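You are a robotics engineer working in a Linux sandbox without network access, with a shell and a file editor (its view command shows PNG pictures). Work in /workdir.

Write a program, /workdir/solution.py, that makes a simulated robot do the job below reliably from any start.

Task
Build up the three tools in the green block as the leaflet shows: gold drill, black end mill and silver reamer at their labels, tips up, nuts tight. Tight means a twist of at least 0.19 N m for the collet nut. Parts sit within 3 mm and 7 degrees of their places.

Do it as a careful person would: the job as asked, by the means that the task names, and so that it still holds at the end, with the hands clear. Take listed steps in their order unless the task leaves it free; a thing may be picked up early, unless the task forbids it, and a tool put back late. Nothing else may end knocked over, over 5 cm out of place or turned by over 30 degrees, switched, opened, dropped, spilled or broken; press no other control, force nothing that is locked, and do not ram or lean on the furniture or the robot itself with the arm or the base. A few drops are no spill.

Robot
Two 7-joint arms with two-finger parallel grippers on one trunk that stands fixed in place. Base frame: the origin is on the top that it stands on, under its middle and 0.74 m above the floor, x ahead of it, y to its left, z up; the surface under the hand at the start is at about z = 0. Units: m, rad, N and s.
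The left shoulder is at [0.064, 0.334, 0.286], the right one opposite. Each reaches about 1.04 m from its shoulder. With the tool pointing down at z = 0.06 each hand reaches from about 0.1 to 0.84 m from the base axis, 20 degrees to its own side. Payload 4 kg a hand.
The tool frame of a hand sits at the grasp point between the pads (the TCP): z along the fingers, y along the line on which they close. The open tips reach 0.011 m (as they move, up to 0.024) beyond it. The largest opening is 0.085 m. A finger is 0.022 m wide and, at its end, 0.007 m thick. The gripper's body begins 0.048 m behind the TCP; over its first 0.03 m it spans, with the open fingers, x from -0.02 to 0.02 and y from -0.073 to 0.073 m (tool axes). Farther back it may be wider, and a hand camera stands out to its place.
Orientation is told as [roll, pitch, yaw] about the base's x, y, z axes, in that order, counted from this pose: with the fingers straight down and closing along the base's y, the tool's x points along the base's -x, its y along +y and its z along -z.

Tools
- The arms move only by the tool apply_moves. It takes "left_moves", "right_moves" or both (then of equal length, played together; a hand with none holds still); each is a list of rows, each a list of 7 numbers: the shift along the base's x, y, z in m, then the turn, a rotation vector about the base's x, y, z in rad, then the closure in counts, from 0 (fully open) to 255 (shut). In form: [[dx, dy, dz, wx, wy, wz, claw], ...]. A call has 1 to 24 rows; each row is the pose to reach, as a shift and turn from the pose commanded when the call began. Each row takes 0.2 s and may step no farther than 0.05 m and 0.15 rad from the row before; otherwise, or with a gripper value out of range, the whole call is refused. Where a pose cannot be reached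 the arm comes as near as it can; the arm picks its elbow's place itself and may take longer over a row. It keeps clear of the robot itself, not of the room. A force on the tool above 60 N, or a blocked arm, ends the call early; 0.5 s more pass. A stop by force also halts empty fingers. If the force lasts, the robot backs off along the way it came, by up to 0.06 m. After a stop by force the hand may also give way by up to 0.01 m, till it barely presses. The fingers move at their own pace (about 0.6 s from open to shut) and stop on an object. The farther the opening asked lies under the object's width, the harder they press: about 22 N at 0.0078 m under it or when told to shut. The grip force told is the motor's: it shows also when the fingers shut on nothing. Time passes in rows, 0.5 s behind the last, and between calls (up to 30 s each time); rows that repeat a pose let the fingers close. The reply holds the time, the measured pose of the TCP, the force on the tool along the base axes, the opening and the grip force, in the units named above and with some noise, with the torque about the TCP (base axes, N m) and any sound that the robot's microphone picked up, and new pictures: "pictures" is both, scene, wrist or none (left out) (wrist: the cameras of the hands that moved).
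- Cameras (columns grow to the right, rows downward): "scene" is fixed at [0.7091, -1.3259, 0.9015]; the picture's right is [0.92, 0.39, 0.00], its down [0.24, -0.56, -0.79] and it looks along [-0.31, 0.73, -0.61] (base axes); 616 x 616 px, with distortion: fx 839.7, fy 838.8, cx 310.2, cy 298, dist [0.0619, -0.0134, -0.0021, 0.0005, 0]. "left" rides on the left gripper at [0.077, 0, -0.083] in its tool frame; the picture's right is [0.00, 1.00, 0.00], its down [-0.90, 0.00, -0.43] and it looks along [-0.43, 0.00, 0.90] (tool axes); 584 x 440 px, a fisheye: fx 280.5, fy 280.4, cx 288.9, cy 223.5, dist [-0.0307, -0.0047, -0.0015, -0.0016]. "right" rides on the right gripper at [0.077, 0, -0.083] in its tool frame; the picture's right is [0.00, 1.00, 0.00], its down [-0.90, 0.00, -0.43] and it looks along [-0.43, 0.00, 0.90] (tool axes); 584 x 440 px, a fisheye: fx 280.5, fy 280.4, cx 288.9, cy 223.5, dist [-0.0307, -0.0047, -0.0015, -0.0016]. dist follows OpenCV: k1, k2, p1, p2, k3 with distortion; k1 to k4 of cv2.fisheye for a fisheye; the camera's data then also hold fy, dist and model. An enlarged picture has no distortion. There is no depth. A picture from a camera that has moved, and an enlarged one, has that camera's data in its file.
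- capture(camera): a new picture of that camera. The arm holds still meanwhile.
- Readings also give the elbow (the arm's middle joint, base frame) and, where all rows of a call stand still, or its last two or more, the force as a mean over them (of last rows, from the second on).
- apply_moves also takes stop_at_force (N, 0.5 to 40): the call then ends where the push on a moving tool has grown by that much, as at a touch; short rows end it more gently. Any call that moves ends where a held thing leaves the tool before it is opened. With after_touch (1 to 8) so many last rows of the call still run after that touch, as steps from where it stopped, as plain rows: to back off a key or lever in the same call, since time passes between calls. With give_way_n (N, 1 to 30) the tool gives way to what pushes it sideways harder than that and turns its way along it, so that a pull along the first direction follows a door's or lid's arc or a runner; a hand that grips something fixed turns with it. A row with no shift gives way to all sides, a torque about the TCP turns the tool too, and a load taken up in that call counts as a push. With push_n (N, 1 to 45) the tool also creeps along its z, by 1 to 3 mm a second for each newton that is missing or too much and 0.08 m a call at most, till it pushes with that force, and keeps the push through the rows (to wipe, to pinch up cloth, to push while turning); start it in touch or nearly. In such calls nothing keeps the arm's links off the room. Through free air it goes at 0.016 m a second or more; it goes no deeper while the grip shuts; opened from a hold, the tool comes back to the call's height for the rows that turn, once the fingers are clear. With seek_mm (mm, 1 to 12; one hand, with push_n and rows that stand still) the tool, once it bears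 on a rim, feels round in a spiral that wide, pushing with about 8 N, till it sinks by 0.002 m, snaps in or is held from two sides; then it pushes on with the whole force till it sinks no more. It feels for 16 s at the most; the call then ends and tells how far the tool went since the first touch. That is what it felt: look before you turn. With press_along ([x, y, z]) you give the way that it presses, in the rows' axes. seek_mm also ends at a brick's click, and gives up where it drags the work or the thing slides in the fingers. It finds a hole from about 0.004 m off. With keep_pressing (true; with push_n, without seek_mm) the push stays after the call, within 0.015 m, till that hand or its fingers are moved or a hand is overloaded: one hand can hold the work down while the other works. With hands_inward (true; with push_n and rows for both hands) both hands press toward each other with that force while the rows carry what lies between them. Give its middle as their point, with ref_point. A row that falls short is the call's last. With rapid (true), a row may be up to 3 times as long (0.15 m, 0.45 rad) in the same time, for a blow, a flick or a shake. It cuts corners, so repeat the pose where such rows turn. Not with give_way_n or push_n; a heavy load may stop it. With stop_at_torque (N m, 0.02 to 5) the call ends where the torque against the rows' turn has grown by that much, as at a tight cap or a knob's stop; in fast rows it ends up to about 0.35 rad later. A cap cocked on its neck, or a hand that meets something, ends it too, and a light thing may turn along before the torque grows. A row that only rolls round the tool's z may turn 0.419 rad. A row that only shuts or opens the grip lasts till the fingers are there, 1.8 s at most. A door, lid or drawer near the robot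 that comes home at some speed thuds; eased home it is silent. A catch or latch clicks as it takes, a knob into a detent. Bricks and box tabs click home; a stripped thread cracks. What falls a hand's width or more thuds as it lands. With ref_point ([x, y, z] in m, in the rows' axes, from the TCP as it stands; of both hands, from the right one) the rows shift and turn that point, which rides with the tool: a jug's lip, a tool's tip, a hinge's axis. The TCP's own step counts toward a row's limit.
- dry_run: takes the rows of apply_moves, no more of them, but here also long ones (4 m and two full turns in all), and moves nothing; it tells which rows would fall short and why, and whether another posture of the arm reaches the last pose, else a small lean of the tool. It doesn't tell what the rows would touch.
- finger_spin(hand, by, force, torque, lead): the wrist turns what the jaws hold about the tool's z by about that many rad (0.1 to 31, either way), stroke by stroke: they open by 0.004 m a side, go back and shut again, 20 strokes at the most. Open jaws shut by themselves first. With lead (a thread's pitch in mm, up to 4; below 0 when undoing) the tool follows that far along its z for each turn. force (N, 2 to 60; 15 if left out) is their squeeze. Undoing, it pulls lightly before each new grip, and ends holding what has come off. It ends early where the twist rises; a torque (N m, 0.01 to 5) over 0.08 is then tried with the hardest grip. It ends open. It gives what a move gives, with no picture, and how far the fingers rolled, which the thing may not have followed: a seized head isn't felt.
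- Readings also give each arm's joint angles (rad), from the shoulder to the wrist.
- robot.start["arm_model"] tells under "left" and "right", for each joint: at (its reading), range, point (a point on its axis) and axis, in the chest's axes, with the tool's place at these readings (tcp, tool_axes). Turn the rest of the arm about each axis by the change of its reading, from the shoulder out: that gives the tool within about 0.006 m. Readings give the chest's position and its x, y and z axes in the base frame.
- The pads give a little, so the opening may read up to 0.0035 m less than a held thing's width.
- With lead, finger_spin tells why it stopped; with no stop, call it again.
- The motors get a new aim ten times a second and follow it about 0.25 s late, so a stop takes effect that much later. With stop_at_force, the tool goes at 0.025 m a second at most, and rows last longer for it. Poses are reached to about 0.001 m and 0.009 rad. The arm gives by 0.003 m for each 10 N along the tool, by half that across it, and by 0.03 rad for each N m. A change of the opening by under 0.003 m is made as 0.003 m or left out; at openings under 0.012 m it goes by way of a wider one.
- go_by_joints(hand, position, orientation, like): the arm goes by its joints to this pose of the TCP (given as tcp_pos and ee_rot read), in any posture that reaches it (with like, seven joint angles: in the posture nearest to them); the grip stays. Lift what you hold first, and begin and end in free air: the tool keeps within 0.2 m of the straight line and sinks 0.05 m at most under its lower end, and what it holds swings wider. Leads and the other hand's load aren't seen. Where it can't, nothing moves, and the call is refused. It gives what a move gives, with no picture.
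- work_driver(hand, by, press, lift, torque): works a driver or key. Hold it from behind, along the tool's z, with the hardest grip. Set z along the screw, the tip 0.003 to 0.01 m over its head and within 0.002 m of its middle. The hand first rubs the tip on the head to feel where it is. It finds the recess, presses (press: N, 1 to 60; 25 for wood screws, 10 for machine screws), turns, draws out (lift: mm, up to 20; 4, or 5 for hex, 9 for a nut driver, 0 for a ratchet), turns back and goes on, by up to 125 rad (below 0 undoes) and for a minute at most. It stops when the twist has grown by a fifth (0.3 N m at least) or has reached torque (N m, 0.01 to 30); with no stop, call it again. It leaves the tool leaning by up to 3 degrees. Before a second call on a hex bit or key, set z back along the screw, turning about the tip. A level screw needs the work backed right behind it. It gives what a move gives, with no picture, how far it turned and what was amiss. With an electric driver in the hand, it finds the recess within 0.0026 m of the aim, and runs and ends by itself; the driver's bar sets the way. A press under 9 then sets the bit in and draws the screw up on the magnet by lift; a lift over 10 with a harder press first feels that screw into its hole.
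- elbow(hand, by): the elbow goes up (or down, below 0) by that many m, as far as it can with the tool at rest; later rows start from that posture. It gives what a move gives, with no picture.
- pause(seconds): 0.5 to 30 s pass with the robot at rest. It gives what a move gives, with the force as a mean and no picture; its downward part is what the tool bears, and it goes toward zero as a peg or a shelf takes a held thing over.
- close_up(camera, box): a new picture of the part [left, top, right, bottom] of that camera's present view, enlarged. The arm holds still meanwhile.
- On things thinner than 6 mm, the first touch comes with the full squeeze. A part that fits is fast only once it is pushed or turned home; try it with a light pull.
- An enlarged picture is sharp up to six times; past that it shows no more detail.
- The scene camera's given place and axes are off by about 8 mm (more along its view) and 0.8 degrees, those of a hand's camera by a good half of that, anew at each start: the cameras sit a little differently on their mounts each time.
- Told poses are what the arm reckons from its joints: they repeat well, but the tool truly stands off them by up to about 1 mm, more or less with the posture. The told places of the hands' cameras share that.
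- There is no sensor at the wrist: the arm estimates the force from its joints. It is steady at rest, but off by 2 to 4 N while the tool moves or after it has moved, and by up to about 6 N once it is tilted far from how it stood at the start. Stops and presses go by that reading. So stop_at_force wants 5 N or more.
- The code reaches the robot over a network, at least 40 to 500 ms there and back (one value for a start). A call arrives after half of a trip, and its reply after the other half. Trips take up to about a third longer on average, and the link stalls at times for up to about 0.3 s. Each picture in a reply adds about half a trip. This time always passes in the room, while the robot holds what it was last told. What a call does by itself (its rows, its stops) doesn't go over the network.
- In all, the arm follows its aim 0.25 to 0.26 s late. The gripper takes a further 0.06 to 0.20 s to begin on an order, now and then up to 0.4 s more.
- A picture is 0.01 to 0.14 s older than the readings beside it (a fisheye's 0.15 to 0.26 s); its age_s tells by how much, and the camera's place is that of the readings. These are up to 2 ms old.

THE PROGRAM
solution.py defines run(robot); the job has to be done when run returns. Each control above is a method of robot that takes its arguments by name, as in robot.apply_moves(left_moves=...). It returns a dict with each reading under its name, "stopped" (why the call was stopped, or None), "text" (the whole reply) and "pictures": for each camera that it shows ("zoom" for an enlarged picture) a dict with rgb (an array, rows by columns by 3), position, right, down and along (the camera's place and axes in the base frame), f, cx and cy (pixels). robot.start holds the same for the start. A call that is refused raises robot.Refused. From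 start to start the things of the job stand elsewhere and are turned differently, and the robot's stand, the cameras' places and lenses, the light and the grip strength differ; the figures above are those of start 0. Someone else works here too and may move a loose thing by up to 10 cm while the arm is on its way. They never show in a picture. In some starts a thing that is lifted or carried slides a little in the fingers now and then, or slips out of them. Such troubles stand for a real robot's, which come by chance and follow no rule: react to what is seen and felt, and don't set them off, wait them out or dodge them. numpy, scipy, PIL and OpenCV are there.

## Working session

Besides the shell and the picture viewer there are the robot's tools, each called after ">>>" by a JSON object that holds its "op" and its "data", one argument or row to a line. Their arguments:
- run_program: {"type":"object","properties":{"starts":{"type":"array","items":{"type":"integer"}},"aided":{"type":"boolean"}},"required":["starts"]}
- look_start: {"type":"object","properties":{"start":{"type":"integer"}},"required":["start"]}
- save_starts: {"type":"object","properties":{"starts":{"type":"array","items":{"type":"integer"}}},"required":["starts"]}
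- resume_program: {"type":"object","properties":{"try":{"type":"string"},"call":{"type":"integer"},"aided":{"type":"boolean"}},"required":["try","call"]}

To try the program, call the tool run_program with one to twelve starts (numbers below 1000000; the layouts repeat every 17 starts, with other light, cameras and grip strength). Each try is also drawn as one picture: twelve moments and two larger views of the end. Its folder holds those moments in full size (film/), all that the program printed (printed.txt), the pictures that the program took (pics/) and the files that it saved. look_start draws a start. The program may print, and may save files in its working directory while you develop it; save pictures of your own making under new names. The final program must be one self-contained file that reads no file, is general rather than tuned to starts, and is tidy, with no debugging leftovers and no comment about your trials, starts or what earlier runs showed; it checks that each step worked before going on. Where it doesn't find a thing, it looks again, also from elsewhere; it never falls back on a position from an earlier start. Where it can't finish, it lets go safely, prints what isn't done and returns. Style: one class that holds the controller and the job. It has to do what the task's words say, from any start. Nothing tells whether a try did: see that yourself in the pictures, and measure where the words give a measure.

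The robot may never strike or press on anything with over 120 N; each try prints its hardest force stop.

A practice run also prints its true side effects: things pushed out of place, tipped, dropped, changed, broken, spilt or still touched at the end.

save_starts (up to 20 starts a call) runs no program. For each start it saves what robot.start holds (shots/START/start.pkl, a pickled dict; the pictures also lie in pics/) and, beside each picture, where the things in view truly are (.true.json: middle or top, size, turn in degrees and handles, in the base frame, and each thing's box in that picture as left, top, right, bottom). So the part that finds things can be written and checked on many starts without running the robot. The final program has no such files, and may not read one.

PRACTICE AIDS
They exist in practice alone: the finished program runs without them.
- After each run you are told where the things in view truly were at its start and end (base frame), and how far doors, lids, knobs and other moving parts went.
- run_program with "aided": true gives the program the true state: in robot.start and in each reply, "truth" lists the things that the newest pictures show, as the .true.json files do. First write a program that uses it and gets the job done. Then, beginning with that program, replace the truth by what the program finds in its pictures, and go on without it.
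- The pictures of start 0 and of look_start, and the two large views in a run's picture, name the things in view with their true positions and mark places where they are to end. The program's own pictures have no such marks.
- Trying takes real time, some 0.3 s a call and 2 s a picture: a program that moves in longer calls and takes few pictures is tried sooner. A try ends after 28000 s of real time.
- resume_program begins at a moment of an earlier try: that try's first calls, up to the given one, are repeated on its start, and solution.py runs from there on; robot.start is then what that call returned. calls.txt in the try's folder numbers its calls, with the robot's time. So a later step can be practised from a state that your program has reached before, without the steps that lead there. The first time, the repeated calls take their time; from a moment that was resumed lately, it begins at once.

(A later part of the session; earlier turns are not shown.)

```bash
cd /workdir; cat dev/parts/a_head.py dev/parts/z_dev.py dev/cfg.py
```

```text
"""Builds up a drill, an end mill and a reamer in the green block: chucks, then collets, then cutters, then nuts.

The hand camera surveys the bench and is calibrated on the block's sockets. Parts are found by fitting their
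outlines to the pictures. Each part is looked at just before it is taken, and again once it is in its place.
"""
from collections import Counter
from contextlib import suppress
from copy import copy
from functools import lru_cache, partial
from itertools import combinations, cycle, islice, permutations
from types import SimpleNamespace

import cv2
import numpy as np
from PIL import Image, ImageDraw, ImageFont
from scipy.optimize import least_squares
from scipy.spatial.transform import Rotation

UP = np.array([0.0, 0.0, 1.0])

# The robot. A pose is [x, y, z, roll, pitch, yaw], as the robot tells it.
FINGERS_DOWN = np.diag([-1.0, 1.0, -1.0])
SHOULDERS = {"left": np.array([0.06, 0.33, 0.286]), "right": np.array([0.06, -0.33, 0.286])}
UPPER_ARM, FOREARM, WRIST_TO_TCP = 0.421, 0.3145, 0.3095
JOINT_RANGES = np.array([[-2.8, -1.0, 0.5, -1.9, 0.15, -2.85], [2.8, 2.0, 2.51, 1.9, 1.92, 2.85]])
JOINT_SWEEPS = np.array([0.5, 0.5, 0.4, 0.25, 0.35, 0.1])  # about how far each radian moves the hand
FULL_OPENING, METRES_PER_COUNT = 0.0853, 0.000336
PALM_DEPTH = 0.048
CAMERA_PLACE = np.array([0.077, 0.0, -0.083])
CLEAR_SIGHT = np.array([-0.259, 0.0, 0.966])  # from the camera, past the finger tips
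TRAVEL_HEIGHT = 0.115  # above every part that stands on the bench
PLAY = 0.011  # by how much the fingers open wider than a part
SLIDE = 0.013  # by how much a part may sink between the pads
MOST_LEAN = 1.25  # of a hand that takes or places a part
HEADINGS = np.radians(np.arange(0, 360, 10))

# The fixtures. The block's x runs along its row of sockets, with the labels on the side of -y.
BLOCK, PLATE, KEYS = (0.268, 0.072, 0.063), (0.29, 0.122, 0.008), (0.06, 0.016, 0.071)
PARTS_STAND, CHUCK_STAND = (0.176, 0.204, 0.024), (0.076, 0.23, 0.056)
LEAFLET = (0.42, 0.138, 0.265)
SOCKET_PITCH, SOCKET_RADIUS, KEY_HEIGHT = 0.095, 0.0172, 0.008
LABEL_HEIGHT = 0.040
LABELS = {"drill": "T0 TWIST DRILL", "mill": "T0 END MILL", "reamer": "T0 REAMER"}
CUTTER_HOLES, CUTTER_HOLE_DEPTH = [[0, y, 0] for y in (-0.072, 0, 0.072)], 0.018  # in the parts' stand
THREAD_PITCH, THREAD_LENGTH, TIGHT = 0.0015, 0.006, 0.19

# Where the survey looks from: x and y in the block's frame, x away from the arm, and the turn of the wrist.
STATIONS = [(0.4, 0.08, -40), (0.44, 0.0, -110), (0.25, -0.12, -130), (0.1, 0.08, -50), (0.02, -0.02, 20),
            (-0.12, 0.08, 70), (-0.28, -0.06, 110), (-0.33, 0.1, 40)]

# The parts, all round.
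#   profile: (height, radius) from the foot up and over the top face
#   rests:   (tilt, height of the middle) of the ways it can rest on a flat top, or in a hole in one
#   grips:   the height on it that the pads take when it stands, when it lies and when it is upside down
#   depths:  how far behind the finger tips that height may lie
#   seat:    the height of its foot when it is in place; rim: the top of what it is set into
#   sunk:    the height of its foot below which it is safe to let go
#   crown:   the height on it above which it looks unlike that rim; clear: how well its crown must show there
KINDS = {
    "chuck": SimpleNamespace(
        profile=[(0, 0.009), (0.048, 0.0159), (0.048, 0.023), (0.064, 0.023), (0.064, 0.015), (0.084, 0.015),
                 (0.084, 0.016), (0.098, 0.016), (0.098, 0.0125)],
        rests=[(0, 0.049), (1.274, 0.0218), (1.571, 0.023), (3.141, 0.049)], grips=(0.091, 0.056, 0.056),
        depths=(0.02, 0.015, 0.011, 0.006), seat=0.014, rim=0.061, sunk=0.057, crown=0.047, clear=0.4),
    "collet": SimpleNamespace(
        profile=[(0, 0.009), (0.027, 0.0125), (0.0305, 0.0125), (0.0305, 0.0087), (0.035, 0.0087), (0.035, 0.0055)],
        rests=[(0, 0.0175), (1.44, 0.0111), (3.141, 0.0175)], grips=(0.0285, 0.0285, 0.02),
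        depths=(0.008, 0.005, 0.002), seat=0.088, rim=0.112, sunk=0.108, crown=0.031, clear=0.25),
    "nut": SimpleNamespace(
        profile=[(0, 0.0165), (0, 0.021), (0.019, 0.021), (0.022, 0.0186), (0.022, 0.0098)],
        rests=[(0, 0.011), (1.571, 0.021), (3.141, 0.011)], grips=(0.014, 0.011, 0.01),
        depths=(0.011, 0.007, 0.003, 0), seat=0.108, rim=0.078, sunk=0.123, crown=0.0, clear=0.37),
    **{name: SimpleNamespace(
        profile=[(0, 0.005), (length, 0.005)],
        rests=[(0, length / 2 - CUTTER_HOLE_DEPTH), (0, length / 2), (1.571, 0.005)], grips=(0.056, 0.056, 0.02),
        depths=(0.01, 0.0035, -0.0015, -0.004, -0.006), seat=0.088, rim=0.123, sunk=0.111, crown=0.035, clear=0.52)
       for name, length in (("drill", 0.076), ("mill", 0.070), ("reamer", 0.080))},
}


# ================================================================ DEV ONLY
import pickle, time, resource, glob, os
np.set_printoptions(precision=4, suppress=True, linewidth=200)
CFG = {}
exec(open('/workdir/dev/cfg.py').read(), CFG)
NAME = {'collet chuck': 'chuck', 'collet': 'collet', 'collet nut': 'nut', 'twist drill': 'drill', 'end mill': 'mill', 'reamer': 'reamer'}
LOG = open('log.txt', 'w')
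_print = print
class Spy:
    def __init__(s, robot): s.r = robot; s.start = robot.start; s.Refused = robot.Refused; s.n = s.m = 0; s.aided = 'truth' in robot.start; s.t = robot.start.get('time', 0); s.truth = []; s.t0 = time.time(); s.np = 0
    def __getattr__(s, name):
        def f(**k):
            s.n += 1
            if s.t > CFG.get('LIMIT', 1600) or s.n > CFG.get('CALLS', 1e9): raise KeyboardInterrupt('dev limit')
            try: r = getattr(s.r, name)(**k)
            except s.Refused as e: log('REFUSED', name, str(e)[:60], *[np.round(k[a], 2) for a in ('position', 'orientation', 'like') if a in k]); raise
            s.t = r.get('time', s.t); s.m += 1
            if r.get('pictures'): s.truth = r.get('truth') or []; s.np += 1
            if name == 'dry_run':
                if 'every row' not in r['text']: log('  dry:', r['text'][:400].replace('\n', '|'))
            elif name not in ('capture', 'close_up'):
                odd = [l for l in r['text'].split('\n') if not l.startswith(('time', 'left_', 'right_', 'chest', 'left joints allow', 'right joints allow'))]
                h = 'left' if 'left_moves' in k or k.get('hand') == 'left' else 'right'
                o = {a: b for a, b in k.items() if not a.endswith('moves') and a not in ('hand', 'position', 'orientation', 'like')}
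                if 'like' in k: o = f"off {1e3 * np.linalg.norm(np.subtract(k['position'], r[h + '_tcp_pos'])):.1f} dq {np.abs(np.subtract(k['like'], r[h + '_joint angles'])).max():.2f}"
                log('   ', name[:5], len(k.get(h + '_moves', [])), o or '', np.array(r[h + '_tcp_pos']), np.array(r[h + '_ee_rot']), 'F', np.array(r[h + '_ft_force']), 'Tz', r[h + '_torque'][2], 'w', r[h + '_gripper_width'], r[h + '_gripper_force'], 'q', np.round(r[h + '_joint angles'], 2), '|'.join(odd)[:400])
            return r
        return f
def log(*a):
    _print(f'[{SPY.n} {SPY.t:.0f}s {time.time() - SPY.t0:.0f}r]', *a, file=LOG, flush=True)
def print(*a):
    log('PRINT', *a)
    if not str(a[0]).startswith(('Once', 'Not done')): _print(f'[{SPY.n} {SPY.t:.0f}s]', *a)
def err(p):
    T = [t for t in SPY.truth if t['name'] in NAME and (NAME[t['name']] == p.kind or p.kind in LABELS and NAME[t['name']] in LABELS)]
    s = f'{p.kind} mid {middle_of(p)} tilt {np.degrees(np.arccos(np.clip(p.axis[2], -1, 1))):.1f} score {p.score:.2f}'
    if T:
        t = min(T, key=lambda t: np.linalg.norm(middle_of(p) - t['centre']))
        s += f" ERR {np.round(1e3 * (middle_of(p) - t['centre']), 1)} true tilt {t['tilt']}"
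        s += f" yaw {t['yaw']}"
    return s
def shot(v, parts, tag):
    im = v.rgb.copy()
    for p in parts:
        sight = unit(v.eye - p.foot - p.axis * length_of(p.kind) * .7); st = int(round(np.degrees(np.arccos(sight @ p.axis)) / 4))
        X = contours(p.kind, p.hidden, 64)[st][0] @ frame_along(p.axis, sight).T + p.foot
        for k, u in enumerate(project(v, X)): cv2.circle(im, (int(u[0] * 16), int(u[1] * 16)), 20, (255, 0, 0) if k < 64 else (0, 255, 255), -1, cv2.LINE_AA, 4)
    cv2.putText(im, f'{SPY.n} {tag} ' + ' '.join(f'{p.score:.2f}' for p in parts[:1]), (5, 30), 0, 1, (255, 255, 0), 2)
    Image.fromarray(im).save(f'o_{SPY.n:04d}_{tag}.jpg', quality=85)
_settle = settle
def settle(p, views):
    r = _settle(p, views); LAST.append(r); return r
LAST = []
class Dev(ToolBuilder):
    def close_up(J, *a):
        J.view = super().close_up(*a); return J.view
    def view_of(J, P):
        v = super().view_of(P)
        if CFG.get('KEEP'):
            pickle.dump(dict(P, rgb=cv2.imencode('.png', P['rgb'])[1], pose=J.pose(), width=J.reading('gripper_width'), mount=J.mount, truth=SPY.truth, held=J.held and {k: x for k, x in vars(J.held).items() if k != 'view'}), open(f'v_{SPY.n:04d}.pkl', 'wb'))
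        return v
    def set_fixtures(J, *a):
        J.places = a; log('fixtures', J.block, J.mount, a); super().set_fixtures(*a)
    def build(J):
        try: super().build()
        except Exception:
            import traceback; log(traceback.format_exc()); raise
    def read_labels(J):
        r = super().read_labels(); log('labels', [(s.x, s.cutter) for s in J.sockets], len(r)); return r
    def inspect(J, kinds, point, reach, least):
        n, c = len(J.loose), SPY.n; LAST.clear(); super().inspect(kinds, point, reach, least)
        if SPY.n > c:
            best = sorted(LAST, key=lambda p: -p.score)
            log('inspect', kinds[:2], point, '->', err(J.loose[-1]) if len(J.loose) > n else 'NOTHING', [(p.kind, round(float(p.score), 2)) for p in best[:3]])
            shot(J.view, J.loose[n:] or best[:1], 'insp' if len(J.loose) > n else 'none')
    def take_stock(J):
        try: super().take_stock()
        except LookupError:
            if 'UNFOUND' in CFG: CFG['UNFOUND'](J, globals())
            raise
        log('stock', [(p.kind, p.foot.round(3)) for p in J.loose], 'MB', resource.getrusage(0).ru_maxrss // 1024)
    def take(J, part, socket=None):
        log('take', err(part), 'socket', socket and socket.x); r = super().take(part, socket)
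        if r: log('taken', J.taken_from, 'held', J.held.foot, J.held.axis)
        if r and 'DROP' in CFG: CFG['DROP'](J, globals(), socket)
        return r
    def follow(J, path, **o):
        if o.get('stop_at_force') == 9 and LAST and not getattr(J, 'turning', 0): log('hover', err(LAST[-1])); shot(J.view, LAST[-1:], 'hover')
        return super().follow(path, **o)
    def come_round(J, *a):
        J.turning = 1
        try: r = super().come_round(*a)
        finally: J.turning = 0
        log('stroke', len(r), r[0], r[-1, 5]); return r
    def lower(J, goal):
        if J.held and SPY.aided:
            p = moved(J.held, tool_axes(J.pose()), J.pose()[:3]); v = J.close_up(middle_of(p), .07); log('dead', err(p)); shot(v, [p], 'held')
        r = super().lower(goal)
        if J.held: log('lowered', moved(J.held, tool_axes(J.pose()), J.pose()[:3]).foot, r)
        return r
    def twist_along(J, poses):
        r = super().twist_along(poses); log('twist', r.round(3)); return r
    def sighting(J, name, socket, heights):
        p, V = super().sighting(name, socket, heights); log('sight', err(p), 'foot', p.foot[2].round(4), 'axis off', (1e3 * (J.axis_of(socket) - on_bench(J.block, [socket.x, 0, 0]))).round(1), 'views', [np.arccos(unit(v.eye - middle_of(p))[2]).round(2) for v in V])
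        for k, v in enumerate(V): shot(v, [p], f'sight{k}')
        return p, V
    def next_step(J):
        step = super().next_step()
        if J.block is not None and hasattr(J, 'places') and not J.held:
            strip = lambda p: p and dict(vars(p))
            pickle.dump(dict(block=J.block, mount=J.mount, places=J.places, hand=J.hand, told=J.camera.told, cam={k: x for k, x in vars(J.camera).items() if k in ('focal', 'centre', 'fisheye')}, opening=J.opening, readings={k: x for k, x in J.readings.items() if k != 'pictures'},
                             loose=[strip(p) for p in J.loose], sockets=[dict(vars(s), stack=[strip(p) for p in s.stack]) for s in J.sockets], known=J.stock_known, strewn=J.strewn, lost=strip(J.lost), unseated=strip(J.unseated)), open(f'state_{SPY.m:04d}.pkl', 'wb'))
        if step: log('=====', SPY.m, getattr(step, 'func', step).__name__, [(x.x, J.due(x)) for x in getattr(step, 'args', ())])
        if CFG.get('EXP') and J.stock_known: return CFG['EXP'](J, globals())
        if step and 'UNTIL' in CFG and CFG['UNTIL'](J): return None
        return step
    def choose_hand(J):
        if not CFG.get('STATE'): super().choose_hand(); return log('hand', J.hand, J.block)
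        S = pickle.load(open(CFG['STATE'], 'rb')); SPY.n = SPY.m = int(CFG['STATE'][-8:-4])
        J.readings = {**S['readings'], **J.readings}; J.block, J.mount, J.hand, J.opening = S['block'], S['mount'], S['hand'], S['opening']; J.shoulder = SHOULDERS[J.hand]
        def part(p):
            if p: p = SimpleNamespace(**p); p.grip = getattr(p, 'grip', KINDS[p.kind].grips[is_lying(p)]); return p
        J.loose = [part(p) for p in S['loose']]; J.sockets = [SimpleNamespace(**dict(s, stack=[part(p) for p in s['stack']])) for s in S['sockets']]; J.stock_known = S.get('known', True); J.strewn = S.get('strewn', False); J.lost = part(S.get('lost')); J.unseated = part(S.get('unseated'))
        J.camera = SimpleNamespace(told=S['told'], seen=np.ones((440, 584)), **S['cam']); set_mount(J.camera, J.mount); J.set_fixtures(*S['places'])
        if 'HOOK' in CFG: CFG['HOOK'](J, globals())
def run(robot):
    global SPY
    SPY = Spy(robot)
    for f, more in CFG.get('STATES', {}).items():
        R = pickle.load(open(f, 'rb'))['readings']
        if abs(R['time'] - robot.start.get('time', -99)) < 25 and all(np.abs(np.subtract(R[k], robot.start.get(k, R[k]))).max() < .02 for k in ('left_joint angles', 'right_joint angles')): CFG.update(more, STATE=f)
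    try: Dev(SPY).run()
    except BaseException:
        import traceback; log(traceback.format_exc()); print('CRASH', traceback.format_exc()[-300:])
    print('real', round(time.time() - SPY.t0), 'pics', SPY.np, 'MB', resource.getrusage(0).ru_maxrss // 1024)
KEEP=1
LIMIT=2300
STATES={}
import numpy as np
DONE=set()
def DROP(J,G,socket):
    if socket is None: return
    rnd=np.random.default_rng(int(abs(J.mount[0])*1e7)+len(DONE))
    k=J.held.kind; key=('cutter' if k in G['LABELS'] else k,socket.x)
    r=np.random.default_rng(int(abs(J.mount[0])*1e7)); xs=[0,-0.095,0.095]
    picks=[('cutter',xs[r.integers(3)]),(['chuck','collet','nut'][r.integers(3)],xs[r.integers(3)])]
    if key in DONE or key not in picks: return
    DONE.add(key)
    for _ in range(5):
        goal=J.pose(); goal[:2]+=rnd.uniform(0,1.0)*(J.axis_of(socket)-goal[:3])[:2]+rnd.normal(0,.015,2); goal[2]+=rnd.uniform(0.0,.03)
        if J.travel(goal): break
    G['log']('DROP',k,J.pose())
    part,J.held=J.held,None
    J.grip(G['width_of'](part)+0.012); J.held=part; J.grip(0)
def UNFOUND(J,G):
    from types import SimpleNamespace
    T={}
    for shift in [(0,0)]:
        _v=J.view_of
        def spy(P):
            for t in G['SPY'].truth:
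                if t['name'] in G['NAME']: T[tuple(np.round(t['centre'],2))]=t
            return _v(P)
        J.view_of=spy; J.survey(shift); del J.view_of
    for t in T.values():
        if min([np.linalg.norm(G['middle_of'](p)-t['centre']) for p in J.known_parts()]+[1])>.008:
            G['log']('UNFOUND',t); V=[]
            for _ in range(3):
                v=J.look_at(np.array(t['centre']),.086,earlier=V)
                if v: V.append(v); G['shot'](v,[],'unfound')
```

```bash
cd /workdir; cat dev/parts/b_geom.py dev/parts/d_find.py
```

```text
# ---------------------------------------------------------------- geometry

def unit(v):
    return v / (np.linalg.norm(v, axis=-1, keepdims=True) + 1e-12)


def wrap(angle, period=2 * np.pi):
    return (angle + period / 2) % period - period / 2


def grid(*values):
    """Every combination of the values, one to a row."""
    return np.stack(np.meshgrid(*values, indexing="ij"), -1).reshape(-1, len(values))


def about_z(angle):
    return Rotation.from_rotvec(np.multiply.outer(angle, UP)).as_matrix()


def about_y(angle):
    return Rotation.from_rotvec(np.multiply.outer(angle, [0, 1, 0])).as_matrix()


def frame_along(axis, towards=(0.6, 0.8, 1e-3)):
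    """Axes, as columns, with z along the axis and x as near to the other direction as can be."""
    y = unit(np.cross(axis, towards) + 1e-9)
    return np.stack([np.cross(y, axis), y, np.broadcast_to(axis, y.shape)], -1)


def on_bench(place, points):
    """Takes points from the frame of a fixture that stands at [x, y, yaw] into the base frame."""
    return np.asarray(points) @ about_z(place[2]).T + place * [1, 1, 0]


def tool_axes(poses):
    return Rotation.from_euler("xyz", np.asarray(poses)[..., 3:]).as_matrix() @ FINGERS_DOWN


def poses_holding(point, target, angles):
    """Poses with these [roll, pitch, yaw] that bring a point of the tool frame onto the target."""
    poses = np.concatenate([np.zeros_like(angles), angles], -1)
    poses[..., :3] = target - (tool_axes(poses) @ np.asarray(point)[..., None])[..., 0]
    return poses


def raised(poses, height):
    """Poses that are so much higher, by the way that runs along the pads."""
    across = tool_axes(poses)[..., 1]
    way = (UP - across * across[..., 2:]) / (1 - across[..., 2:] ** 2)
    return poses + np.asarray(height)[..., None] * np.concatenate([way, 0 * way], -1)


def tip_reach(opening):
    """How far the finger tips stand beyond the TCP: the fingers swing on links."""
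    return np.sqrt(0.0572 ** 2 - (opening / 2 - 0.005) ** 2) - 0.033


def hand_spheres(opening):
    """Rows of [x, y, z, radius] in the tool frame that fill the gripper, its camera and the wrist."""
    y, z = opening / 2, tip_reach(opening)
    finger = [(x, y + dy, z - 0.001, 0.001) for x in (-0.010, 0.010) for dy in (0.001, 0.006)]
    finger += [(x, y + 0.004, z - dz, 0.0045) for x in (-0.007, 0, 0.007) for dz in (0.0045, 0.013)]
    finger += [(x, y + 0.007, z - dz, 0.008) for x in (-0.004, 0.004) for dz in (0.023, 0.034)]
    knuckle = np.array([(0, y + 0.014, z - 0.051, 0.018), (0, 0.046 + 0.3 * y, -0.075, 0.019)])
    finger = np.vstack([finger, knuckle, knuckle.mean(0)])
    body = [(0, -0.016, -0.076, 0.028), (0, 0.016, -0.076, 0.028), (-0.038, 0, -0.1, 0.022),
            (0.081, 0, -0.099, 0.022), (0.052, 0, -0.11, 0.02), (0, 0, -0.11, 0.041), (0, 0, -0.14, 0.043)]
    body += [(0.055, side, -0.151, 0.025) for side in (-0.027, 0, 0.027)]
    body += [(0, 0, -back, 0.048) for back in (0.175, 0.21, 0.245, 0.28, 0.315)]
    return np.vstack([finger, finger * [1, -1, 1, 1], body])


def sphere_centres(spheres, poses):
    return poses[..., None, :3] + spheres[:, :3] @ np.swapaxes(tool_axes(poses), -1, -2)


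def lowest(spheres, poses):
    return (sphere_centres(spheres, poses)[..., 2] - spheres[:, 3]).min(-1)


def box(centre, axes, size):
    """Distance function of a box whose edges lie along the columns of axes."""
    def distance(points):
        beyond = np.abs((points - centre) @ axes) - np.asarray(size) / 2
        return np.linalg.norm(np.maximum(beyond, 0), axis=-1) + np.minimum(beyond.max(-1), 0)
    return distance


def slab(place, size):
    """Distance function of a box that stands on the bench at [x, y, yaw]."""
    return box(on_bench(place, size[2] / 2 * UP), about_z(place[2]), size)


def slope(place, width):
    """Distance function of the leaning leaflet, with its front edge at [x, y, yaw], and of what is behind it."""
    face = np.array(LEAFLET) * [0, 1, 1]
    axes = frame_along(unit(face), (1, 0, 0))
    return box(on_bench(place, face / 2 + 0.1 * axes[:, 1]), about_z(place[2]) @ axes,
               [width, 0.21, np.linalg.norm(face) + 0.01])


def cylinder(start, end, radius):
    """Distance function of a cylinder with flat ends."""
    start, end = np.asarray(start, float), np.asarray(end, float)

    def distance(points):
        offset = points - (start + end) / 2
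        along = offset @ unit(end - start)
        out = np.sqrt(np.maximum((offset ** 2).sum(-1) - along ** 2, 0)) - radius
        past = np.abs(along) - np.linalg.norm(end - start) / 2
        return np.hypot(np.maximum(out, 0), np.maximum(past, 0)) + np.minimum(np.maximum(out, past), 0)
    return distance


def joints_of(shoulder, poses):
    """The arm with its elbow up and its third joint at 0: the other six angles, as the left arm counts them."""
    axes = tool_axes(poses)
    x, y, z = np.moveaxis(poses[..., :3] - WRIST_TO_TCP * axes[..., 2] - shoulder, -1, 0)
    stretch = (x * x + y * y + z * z - UPPER_ARM ** 2 - FOREARM ** 2) / (2 * UPPER_ARM * FOREARM)
    bend = np.arccos(np.clip(stretch, -1, 1))
    lean = np.arctan2(np.hypot(x, y), z) - np.arctan2(FOREARM * np.sin(bend), UPPER_ARM + FOREARM * np.cos(bend))
    bearing = np.arctan2(y, x)
    hand = np.swapaxes(about_z(bearing) @ about_y(lean + bend), -1, -2) @ axes
    return np.stack([-bearing, lean, bend, np.arctan2(hand[..., 1, 2], hand[..., 0, 2]),
                     np.arccos(hand[..., 2, 2].clip(-1, 1)), np.arctan2(-hand[..., 2, 1], hand[..., 2, 0])], -1)


def poses_of(shoulder, joints):
    """The poses of the tool for such angles, and the places of the elbow."""
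    upper_arm = about_z(-joints[..., 0]) @ about_y(joints[..., 1])
    forearm = upper_arm @ about_y(joints[..., 2])
    axes = forearm @ about_z(joints[..., 3]) @ about_y(joints[..., 4]) @ about_z(joints[..., 5] + np.pi)
    elbows = shoulder + UPPER_ARM * upper_arm[..., 2]
    places = elbows + FOREARM * forearm[..., 2] + WRIST_TO_TCP * axes[..., 2]
    return np.concatenate([places, Rotation.from_matrix(axes @ FINGERS_DOWN).as_euler("xyz")], -1), elbows


def room_of(joints):
    """How far the joints are from the ends of their working range, in about the metres that this is worth."""
    return (np.minimum(joints - JOINT_RANGES[0], JOINT_RANGES[1] - joints) * [0.3, 0.3, 0.3, 0.1, 0.1, 0.1]).min(-1)


# ---------------------------------------------------------------- parts

def length_of(kind):
    return KINDS[kind].profile[-1][0]


def radius_of(kind, height):
    return np.interp(height, *np.transpose(KINDS[kind].profile))


def width_of(part):
    """The width between the pads that hold it."""
    return 2 * radius_of(part.kind, part.grip)


def make_part(kind, foot, axis=UP, hidden=0.0):
    """A round thing; hidden is the length of it that stands in a hole."""
    return SimpleNamespace(kind=kind, foot=np.array(foot, float), axis=np.array(axis, float), hidden=hidden, score=0.0,
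                           grip=KINDS[kind].grips[np.searchsorted([-0.9, 0.9], -axis[2])])


def set_in(kind, place, height):
    """A part that stands in the block over this place, with its foot so high."""
    return make_part(kind, [*place[:2], height], hidden=round(max(KINDS[kind].rim - height, 0), 3))


def moved(part, turn, shift):
    part = copy(part)
    part.foot, part.axis = turn @ part.foot + shift, turn @ part.axis
    return part


def middle_of(part):
    return part.foot + part.axis * length_of(part.kind) / 2


def grip_of(part):
    return part.foot + part.axis * part.grip


def is_lying(part):
    return bool(part.axis[2] < 0.9)


def shape_of(part):
    """Distance functions of the cylinders that a part is made of."""
    profile = KINDS[part.kind].profile
    return [cylinder(part.foot + low * part.axis, part.foot + high * part.axis, max(lower, upper))
            for (low, lower), (high, upper) in zip(profile, profile[1:]) if high > low]


def spheres_of(part):
    """Rows of [x, y, z, radius] that cover a part's surface."""
    ring = about_z(np.radians(np.arange(0, 360, 60)))[:, :, 0] @ frame_along(part.axis).T
    points = [part.foot + height * part.axis + (radius - 0.003) * ring for height, radius in KINDS[part.kind].profile]
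    points = np.vstack([*points, np.linspace(part.foot, grip_of(part), 5)])
    return np.c_[points, np.full(len(points), 0.005)]


def best_views(scores, count):
    """The mean over the best few views, so that a view that is blocked does no harm."""
    return np.sort(scores, axis=0)[-count:].mean(0)


def refine(part, views, shift, turn=(), blurs=(0.003, 0.001), weight=0.0):
    """Fits a part to the views. The rows of shift (m) and of turn (rad, about its middle) tell which ways,
    and about how far, it may be off; weight holds it back where the pictures tell little."""
    shift, turn = np.reshape(shift, (-1, 3)), np.reshape(turn, (-1, 3))
    middle, half = middle_of(part), length_of(part.kind) / 2

    def placed(offsets):
        axes = Rotation.from_rotvec(offsets[:, len(shift):] @ turn).apply(part.axis)
        return middle + offsets[:, :len(shift)] @ shift - half * axes, axes

    def match(offsets, blur):
        scores = [outline_match(part.kind, *placed(offsets), view, blur, part.hidden) for view in views]
        return best_views(scores, 3) - weight * np.log1p(offsets ** 2).sum(1)

    offset = np.zeros(len(shift) + len(turn))
    for step, blur in enumerate(blurs):
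        offset = offset + maximise(lambda more: match(offset + more, blur), np.full(len(offset), 0.3 ** step),
                                   2 + len(offset), 40 * len(offset))
    feet, axes = placed(offset[None])
    fitted = copy(part)
    fitted.foot, fitted.axis = feet[0], axes[0]
    fitted.score = match(offset[None], blurs[-1])[0] + weight * np.log1p(offset ** 2).sum()
    return fitted


def scan(kind, rest, spots, views, keep):
    """The best few separate places, over the spots, for a thing that rests in this way."""
    tilt, height = rest
    hidden = 0.0 if tilt else round(max(length_of(kind) / 2 - height, 0), 3)
    turns = np.radians(np.arange(0, 360, 15)) if 0 < tilt < 3 else [0.0]
    axes = np.repeat(about_z(turns) @ [np.sin(tilt), 0, np.cos(tilt)], len(spots), 0)
    middles = np.tile(spots, (len(turns), 1)) + height * UP
    feet = middles - axes * length_of(kind) / 2
    scores = np.zeros((len(views), len(feet)), np.float32)
    for row, view in zip(scores, views):
        shown = np.flatnonzero(read_pixels(view.seen, project(view, middles)) > 0)
        for first in range(0, len(shown), 4000):
            chunk = shown[first:first + 4000]
            row[chunk] = outline_match(kind, feet[chunk], axes[chunk], view, 0.004, hidden, 24)
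    scores, found = best_views(scores, 3), []
    while len(found) < keep and scores.max(initial=0) > 0.05:
        best = scores.argmax()
        part = make_part(kind, feet[best], axes[best], hidden)
        found.append(refine(part, views, 0.002 * np.eye(3)[:2], [0.1 * UP] * bool(tilt), (0.002,)))
        scores[(np.linalg.norm(middles - middles[best], axis=1) < 0.012) & (axes @ axes[best] > 0)] = 0
    return found


def settle(part, views):
    """Fits a part closely to the views, as it rests."""
    return refine(part, views, 0.001 * np.eye(3)[:2], [0.03 * UP] * is_lying(part), (0.002, 0.001))


def let_lean(part, views):
    """The same for a lying part that may lean on something, which takes more than one view."""
    return refine(part, views, 0.003 * np.eye(3), 0.12 * frame_along(part.axis).T[:2], (0.005, 0.002, 0.001))


def certainty(part, views):
    """How sure it is that a fitted part is there: a real one shows also along the weaker half of its outline.
    A part that leans is more easily matched by chance, and so is a plain cutter: one that stands has to show on both
    sides, one that lies has to stand out as well."""
    edges = [outline_edges(part.kind, part.foot[None], part.axis[None], view, 0.001, part.hidden) for view in views]
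    if part.kind in LABELS and not is_lying(part):
        return np.reshape(edges, (len(views), 4, -1))[:, 2:].mean(-1).min(-1).mean() - 0.1
    weaker = np.sort(np.reshape(edges, (len(views), 16, -1)).mean(-1))[:, :8].mean()
    leans = min(abs(np.cos(tilt) - part.axis[2]) for tilt, _ in KINDS[part.kind].rests) > 0.01
    sureness = (part.score + weaker) / 2 - 0.08 * leans
    if part.kind in LABELS:
        return sureness - 0.46 + 0.5 * np.mean([contrast_of(part, view) for view in views])
    return sureness


def strip_of(cutter, view, heights, sides):
    """The picture's colours at these heights on a cutter, and so far to the side of its axis."""
    across = unit(np.cross(cutter.axis, view.eye - cutter.foot))
    points = cutter.foot + np.outer(heights, cutter.axis)[:, None] + np.outer(sides, across)
    return read_pixels(cv2.GaussianBlur(view.rgb.astype(np.float32), (0, 0), 1), project(view, points)) + 5


def contrast_of(cutter, view):
    """From 0 to 1: how much a lying cutter differs, all along, from what is beside it and beyond its ends."""
    heights = np.linspace(0.1, 0.9, 16) * length_of(cutter.kind)
    strip = np.log(strip_of(cutter, view, heights, [-0.008, *np.linspace(-0.004, 0.004, 7), 0.008]) + 15)
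    ends = np.log(strip_of(cutter, view, [-0.008, length_of(cutter.kind) + 0.008], [0]) + 15)
    gaps = np.min([np.abs(strip[:, 1:-1] - other).mean(-1) for other in (strip[:, :1], strip[:, -1:], *ends)], axis=0)
    return np.minimum(gaps.mean(1) / 0.15, 1).mean()


def colour_of(cutter, view):
    """How much a cutter looks like the gold drill, the black end mill and the silver reamer."""
    body, beside = (np.median(strip_of(cutter, view, np.linspace(0.022, 0.068, 24), [-out, out]), axis=(0, 1))
                    for out in (0.002, 0.012))
    return {"drill": 2 * np.log(body[0] / body[2]), "mill": np.log(beside.sum() / body.sum()), "reamer": 0.0}


def flutes_ahead(cutter, view):
    """Above 0 where the fluted half of a cutter, which changes along its length, is the one that its axis points to."""
    heights = np.linspace(0.1, 0.9, 120) * length_of(cutter.kind)
    strip = np.log(strip_of(cutter, view, heights, np.linspace(-0.004, 0.004, 17)).mean(-1) + 15)
    behind, ahead = ((strip[6:] - strip[:-6]) ** 2).reshape(2, -1).mean(-1) + 1e-6
    return np.log(ahead / behind)


def tip_ahead(cutter, views):
    """The lying cutter, turned end for end if its flutes show at its foot."""
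    if sum(flutes_ahead(cutter, view) for view in views) > 0:
        return cutter
    turned = make_part(cutter.kind, cutter.foot + length_of(cutter.kind) * cutter.axis, -cutter.axis)
    return settle(refine(turned, views, 0.004 * turned.axis), views)
```

```bash
cd /workdir; cat dev/parts/c_vision.py
```

```text
# ---------------------------------------------------------------- pictures

def make_view(picture, mount=np.zeros(6), hand=()):
    """A picture with its camera. What the spheres in hand cover is marked as unseen."""
    left, _, right = np.linalg.svd([picture["right"], picture["down"], picture["along"]])
    view = SimpleNamespace(rgb=picture["rgb"], told=(np.array(picture["position"]), left @ right), edges={},
                           focal=np.array([picture["f"], picture.get("fy", picture["f"])]),
                           centre=np.array([picture["cx"], picture["cy"]]),
                           fisheye=picture["dist"] if picture.get("model") == "fisheye" else None)
    set_mount(view, mount)
    view.seen = np.ones(view.rgb.shape[:2], np.float32)
    if view.fisheye is not None:
        rows, columns = np.indices(view.seen.shape)
        view.seen[np.hypot(columns - view.centre[0], rows - view.centre[1]) > view.focal[0]] = 0
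    for *centre, radius in hand:
        if (centre - view.eye) @ view.axes[2] > 1.5 * radius:
            ring = about_z(np.linspace(0, 2 * np.pi, 12))[:, 0] @ frame_along(unit(centre - view.eye)).T
            cv2.fillConvexPoly(view.seen, project(view, centre + (radius + 0.002) * ring).astype(np.int32), 0)
    return view


def set_mount(view, mount):
    """Corrects the told place of a camera by a shift and a turn in its own axes."""
    eye, axes = view.told
    view.eye, view.axes = eye + mount[:3] @ axes, Rotation.from_rotvec(mount[3:]).as_matrix() @ axes


def project(view, points):
    local = (points - view.eye.astype(points.dtype)) @ view.axes.T.astype(points.dtype)
    if view.fisheye is None:
        scale = 1 / np.maximum(local[..., 2], 1e-3)
    else:
        off_axis = np.hypot(local[..., 0], local[..., 1]) + 1e-9
        angle = np.minimum(np.arctan2(off_axis, local[..., 2]), 1.4)
        scale = angle * np.polyval(np.array([*view.fisheye[::-1], 1], points.dtype), angle * angle) / off_axis
    return local[..., :2] * scale[..., None] * view.focal.astype(points.dtype) + view.centre.astype(points.dtype)


def read_pixels(image, pixels):
    flat = pixels.reshape(-1, 2).astype(np.float32)
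    padded = np.pad(flat, ((0, 1024 - len(flat) % 1024), (0, 0))).reshape(-1, 1024, 2)
    values = cv2.remap(image, padded, None, cv2.INTER_LINEAR)
    return values.reshape(-1, *image.shape[2:])[:len(flat)].reshape(pixels.shape[:-1] + image.shape[2:])


def agreement(views, images, points):
    """The mean of the views' images at these points in space, over the views that see them."""
    total = count = 0
    for view, image in zip(views, images):
        pixels = project(view, points)
        seen = read_pixels(view.seen, pixels)
        total, count = total + seen * read_pixels(image, pixels), count + seen
    return total / np.maximum(count, 1)


def carving(views, images, points):
    """Like agreement, but over the three views that give least, so that what is only in line with a thing fades."""
    values = [np.where(read_pixels(view.seen, pixels) > 0.99, read_pixels(image, pixels), np.nan)
              for view, image in zip(views, images) for pixels in [project(view, points)]]
    return np.nansum(np.sort(values, axis=0)[:3], axis=0) / 3


def colour_lead(view, channel):
    """From 0 to 1: how clearly one of red, green and blue leads the other two."""
    rgb = cv2.GaussianBlur(view.rgb.astype(np.float32), (0, 0), 0.7)
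    lead = (rgb[..., channel] - np.delete(rgb, channel, -1).max(-1)) / (rgb[..., channel] + 10)
    return np.clip(lead / 0.25, 0, 1)


def paleness(view):
    """The logarithm of the picture's whiteness, without its thin dark print."""
    return 2 * np.log(cv2.morphologyEx(view.rgb.min(-1), cv2.MORPH_CLOSE, np.ones((7, 7))) + np.float32(20))


def edge_field(view, blur):
    """Sharp edges as vectors of twice their angle, about 1 long whatever their contrast; blur is in radians."""
    if blur not in view.edges:
        focal = view.focal[0]
        sharp = max(0.7, 0.0006 * focal)
        image = cv2.GaussianBlur(np.log(view.rgb.astype(np.float32) + 20), (0, 0), sharp)
        image -= cv2.GaussianBlur(image, (0, 0), 4 * sharp)
        dx, dy = (cv2.Sobel(image, cv2.CV_32F, i, 1 - i, scale=sharp / 8) for i in (1, 0))
        field = np.stack([(dx * dx - dy * dy).mean(-1), 2 * (dx * dy).mean(-1)], -1)
        strength = (dx * dx + dy * dy).mean(-1)
        reach = 2 * int(2 * sharp) + 1
        field *= (view.seen / (cv2.dilate(strength, np.ones((reach, reach))) + 0.011 ** 2))[..., None]
        view.edges[blur] = cv2.GaussianBlur(field, (0, 0), blur * focal) * np.float32(np.hypot(1, blur * focal / sharp))
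    return view.edges[blur]


def oddness(view):
    """How much grey patches stand out from what is round them, as small parts do."""
    sharp, usual = cv2.GaussianBlur(view.rgb, (0, 0), 0.7), cv2.medianBlur(view.rgb, 31)
    contrast = np.abs((np.log(sharp + np.float32(20)) - np.log(usual + np.float32(20))).mean(-1))
    grey = 1 - np.maximum(colour_lead(view, 1), colour_lead(view, 2))
    return cv2.GaussianBlur(np.minimum(contrast, 0.35) * grey, (0, 0), 0.015 * view.focal[0])


def blank_edges(view, slabs):
    """Marks the open edges of boxes on the bench as unseen, so that they are not taken for the outline of a part."""
    corners = grid([-0.5, 0.5], [-0.5, 0.5], [0, 1])
    edges = np.array([np.linspace(*ends, 12) for ends in combinations(corners, 2) if sum(ends[0] != ends[1]) == 1])
    for place, size in slabs:
        lines = on_bench(place, edges * size)
        lines = lines[slab(place, size)(lines[:, 6] + 0.001 * unit(view.eye - lines[:, 6])) > 0]
        cv2.polylines(view.seen, list(np.int32(project(view, lines))), False, 0,
                      round(0.004 * view.focal[0] / view.eye[2]))
    return view


def in_sight(kind, points, sight):
    """Which points, in a thing's own frame, its body leaves open to view from this direction."""
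    rays = points + np.multiply.outer(np.geomspace(0.001, 0.08, 24), np.broadcast_to(sight, points.shape))
    wall = np.interp(rays[..., 2], *np.transpose(KINDS[kind].profile), left=0, right=0)
    return ~(np.hypot(rays[..., 0], rays[..., 1]) < wall - 0.0003).any(0)


@lru_cache(maxsize=None)
def contours(kind, hidden, count):
    """The edges that show on a thing whose lowest part is hidden, as pairs of neighbouring points: so many across
    it, then as many along it. One set for every 4 degrees between its axis and the camera, which is towards +x."""
    profile = np.array(KINDS[kind].profile)
    rings = np.abs(np.diff(np.arctan2(*np.diff(profile, axis=0).T), prepend=np.inf, append=np.inf)) > 0.3
    rings[-1] = kind not in LABELS  # a fluted tip shows none
    points, tangents = [], []
    for height, radius in [*profile[rings], *[(hidden, np.interp(hidden, *profile.T))] * bool(hidden)]:
        ring = about_z(np.arange(0, 2 * np.pi, 0.0005 / radius))
        points.append(ring[:, :, 0] * radius + height * UP)
        tangents.append(ring[:, :, 1])
    for low, high in zip(profile, profile[1:]):
        side = np.linspace(low, high, int((high[0] - low[0]) / 0.0005))
        for sign in (-1, 1):
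            points.append(np.c_[0 * side[:, 0], sign * side[:, 1], side[:, 0]])
            tangents.append(np.tile(unit(np.array([0, sign * (high[1] - low[1]), high[0] - low[0]])), (len(side), 1)))
    points, tangents = np.vstack(points), np.vstack(tangents)
    table = []
    for angle in np.radians(np.arange(0, 181, 4)):
        sight = np.array([np.sin(angle), 0, np.cos(angle)])
        extent = np.linalg.norm(np.cross(tangents, sight), axis=1)
        shown = extent * in_sight(kind, points, sight) * (points[:, 2] >= hidden)
        crosswise = np.abs(tangents[:, 1]) > 0.7 * extent
        lengths = [np.cumsum(shown * group + 1e-9) for group in (crosswise, ~crosswise)]
        chosen = np.hstack([np.searchsorted(run, (np.arange(count) + 0.5) / count * run[-1]) for run in lengths])
        table.append([points[chosen], points[chosen] + 0.0005 * tangents[chosen]])
    return np.array(table, np.float32)


def edge_match(view, points, onward, blur):
    """How well the picture's edges run from each point towards its onward neighbour, from -1 to 1."""
    pixels = project(view, points)
    run = project(view, onward) - pixels
    x, y = run[..., 0], run[..., 1]
    field = read_pixels(edge_field(view, blur), pixels)
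    return (field[..., 0] * (y * y - x * x) - field[..., 1] * 2 * x * y) / (x * x + y * y + 1e-9)


def outline_edges(kind, feet, axes, view, blur, hidden, count=64):
    """How well each point of a thing's outline lies on the picture's edges, for each of many places and directions."""
    sight = unit(view.eye - feet - axes * length_of(kind) * 0.7)
    steps = np.rint(np.degrees(np.arccos(np.clip((sight * axes).sum(-1), -1, 1))) / 4).astype(int)
    frames = frame_along(axes, sight).transpose(0, 2, 1).astype(np.float32)
    points = contours(kind, hidden, count)[steps] @ frames[:, None] + feet[:, None, None].astype(np.float32)
    return edge_match(view, points[:, 0], points[:, 1], blur)


def outline_match(kind, feet, axes, view, blur, hidden=0.0, count=64):
    """The same for the outline as a whole: its edges across and along the thing both have to show.
    A bare cutter has but one short edge across it, which counts for less."""
    across, along = outline_edges(kind, feet, axes, view, blur, hidden, count).reshape(-1, 2, count).mean(-1).T
    if kind in LABELS and not hidden:
        return 0.2 * across + 0.8 * along
    return (across + along) / 2 - 0.3 * np.abs(across - along)


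def maximise(score, spread, rounds=6, tries=160):
    """The offset with the best score, by drawing offsets ever closer round the best ones so far."""
    random = np.random.default_rng(0)
    mean, shape = np.zeros(len(spread)), np.diag(spread)
    for _ in range(rounds):
        drawn = np.vstack([mean, mean + random.standard_normal((tries, len(shape))) @ shape])
        best = drawn[np.argsort(-score(drawn))[:tries // 10]]
        mean = best[:4].mean(0)
        shape = np.linalg.qr(np.vstack([(best - mean) / np.sqrt(len(best)), 0.25 * shape]), mode="r")
    return mean


def find_block(views):
    """The block's [x, y, yaw], roughly, from the largest green patch; None if there is none."""
    points = grid(np.arange(-0.2, 0.9, 0.004), np.arange(-0.8, 0.8, 0.004), [BLOCK[2]]).reshape(275, 400, 3)
    green = np.uint8(agreement(views, [colour_lead(view, 1) for view in views], points) > 0.25)
    green = cv2.morphologyEx(cv2.morphologyEx(green, cv2.MORPH_OPEN, np.ones((2, 2))), cv2.MORPH_CLOSE, np.ones((5, 5)))
    count, labels, stats, _ = cv2.connectedComponentsWithStats(green)
    if count < 2 or stats[1:, 4].max() < 300:
        return None
    centre, size, angle = cv2.minAreaRect(np.float32(points[labels == 1 + stats[1:, 4].argmax()][:, :2]))
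    yaw = np.radians(angle + 90 * (size[0] < size[1]))
    outward = centre - SHOULDERS["left" if centre[1] > 0 else "right"][:2]
    return np.array([*centre, yaw + np.pi * (about_z(yaw)[:2, 1] @ outward < 0)])


def sockets_of(block):
    return on_bench(block, [[step * SOCKET_PITCH, 0, BLOCK[2]] for step in (-1, 0, 1)])


def find_socket(view, centre, yaw, reach):
    """The pixel of a socket's middle, from the green round its steel rim, or None."""
    green = colour_lead(view, 1)
    spokes = about_z(yaw + np.radians(np.r_[40:141:5, 220:321:5]))[:, :, 0]

    def green_at(shifts, radius):
        return read_pixels(green, project(view, centre + np.c_[shifts, 0 * shifts[:, 0]][:, None] + radius * spokes))

    def contrast(shifts, band):
        return (green_at(shifts, SOCKET_RADIUS + band) - green_at(shifts, SOCKET_RADIUS - band)).mean(-1)

    if read_pixels(view.seen, project(view, centre + SOCKET_RADIUS * spokes)).mean() < 0.85:
        return None
    shifts = grid(*[np.arange(-reach, reach, 0.0008)] * 2)
    shift = shifts[np.argmax(contrast(shifts, 0.001) + contrast(shifts, 0.003) + contrast(shifts, 0.006))]
    shift = shift + maximise(lambda more: contrast(shift + more, 0.0005), [0.0006] * 2, 4, 60)
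    return project(view, centre + [*shift, 0]) if contrast(shift[None], 0.001)[0] > 0.3 else None


def calibrate(views, block, mount):
    """The block's [x, y, yaw] and the camera's mount that bring the sockets together in all views."""
    values = np.r_[block, mount]

    def misfit(values):
        sockets, errors = sockets_of(values[:3]), []
        for view, index, pixel in sightings:
            set_mount(view, values[3:])
            errors += [*(project(view, sockets[index]) - pixel) / view.focal * 300]
        return np.r_[errors, values[3:6] * 30, values[6:] * 15]

    for reach in (0.024, 0.004):
        sightings = [(view, index, pixel) for view in views for index, socket in enumerate(sockets_of(values[:3]))
                     if (pixel := find_socket(view, socket, values[2], reach)) is not None]
        if len(sightings) < 6:
            raise RuntimeError("the block's sockets can't be made out")
        values = least_squares(misfit, values, loss="cauchy", f_scale=reach * 100, x_scale=0.001).x
        for view in views:
            set_mount(view, values[3:])
    return values[:3], values[3:]


def fit_panel(views, images, middle, across, along, guesses):
    """[x, y, yaw] and contrast of a rectangular face that is bright in the images, starting from the best guess.
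    The face is given by its middle and its two half sides, in the thing's own frame."""
    t = np.linspace(-0.95, 0.95, 10)[:, None]
    sides = [(out, run) for out, run in ((across, along), (along, across)) for out in (out, -np.array(out))]
    border = np.vstack([np.add(middle, out) + t * run for out, run in sides])
    outward = np.vstack([unit(out + 0 * t) for out, _ in sides])

    def contrast(places, band):
        turned = np.stack([border - band * outward, border + band * outward])[:, None] @ about_z(-places[:, 2])
        points, total = (turned + (places * [1, 1, 0])[:, None]).astype(np.float32), 0
        for view, image in zip(views, images):
            pixels = project(view, points)
            inside, outside = read_pixels(image, pixels)
            total = total + np.clip(inside - outside, -0.7, 0.7) * read_pixels(view.seen, pixels).min(0)
        return total.mean(-1) / len(views)

    place = guesses[np.argmax(contrast(guesses, 0.02))]
    for band in (0.012, 0.004):
        place = place + maximise(lambda more: contrast(place + more, band), [band, band, 8 * band], 4)
    return place, contrast(place[None], 0.008)[0]


def places_round(place, xs, ys, degrees):
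    """Every [x, y, yaw] with these shifts and turns from a fixture's place, in its own frame."""
    return on_bench(place, grid(xs, ys, np.radians(degrees))) + place[2] * UP


def fit_block(views, rough):
    """The block's [x, y, yaw], by the three sockets that show in its green top."""
    green = [colour_lead(view, 1) for view in views]
    ring = SOCKET_RADIUS * about_z(np.radians(np.arange(0, 360, 45)))[:, :, 0]
    rings = np.array([(sockets_of(np.zeros(3))[:, None] + scale * ring).reshape(1, -1, 3) for scale in (1.5, 0.6)])

    def contrast(places):
        points = rings @ about_z(-places[:, 2]) + (places * [1, 1, 0])[:, None]
        outside, inside = agreement(views, green, points.astype(np.float32)).mean(-1)
        return outside - inside

    guesses = places_round(rough, np.arange(-0.12, 0.13, 0.008), np.arange(-0.06, 0.07, 0.008), np.arange(-20, 21, 4))
    place = guesses[np.argmax(contrast(guesses))]
    return place + maximise(lambda more: contrast(place + more), [0.004, 0.004, 0.03], 4)


def read_label(view, block, x):
    """How well each of the labels' words matches the print on the block's side at this x."""
    heights, alongs = grid(np.linspace(0.012, -0.012, 49), np.linspace(-0.043, 0.043, 173)).T
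    points = on_bench(block, np.c_[x + alongs, 0 * alongs - BLOCK[1] / 2, LABEL_HEIGHT + heights])
    grey = cv2.GaussianBlur(view.rgb.mean(-1).astype(np.float32), (0, 0), 1)
    label = read_pixels(grey, project(view, points)).reshape(49, 173)
    ink = cv2.morphologyEx(label, cv2.MORPH_BLACKHAT, np.ones((9, 9)))
    matches = []
    for words in LABELS.values():
        sheet = Image.new("L", (900, 120))
        ImageDraw.Draw(sheet).text((10, 10), words, 255, ImageFont.load_default(70), stroke_width=2)
        sheet = sheet.crop(sheet.getbbox())
        sheet = np.float32(sheet.resize((139, round(139 * sheet.height / sheet.width)), Image.LANCZOS))
        matches.append(cv2.matchTemplate(ink, cv2.GaussianBlur(sheet, (0, 0), 1), cv2.TM_CCOEFF_NORMED).max())
    return np.array(matches)


def best_pairing(scores):
    """For each row, a column of its own, so that the scores add up to the most."""
    return max(permutations(range(len(scores))), key=lambda columns: scores[range(len(scores)), columns].sum())
```

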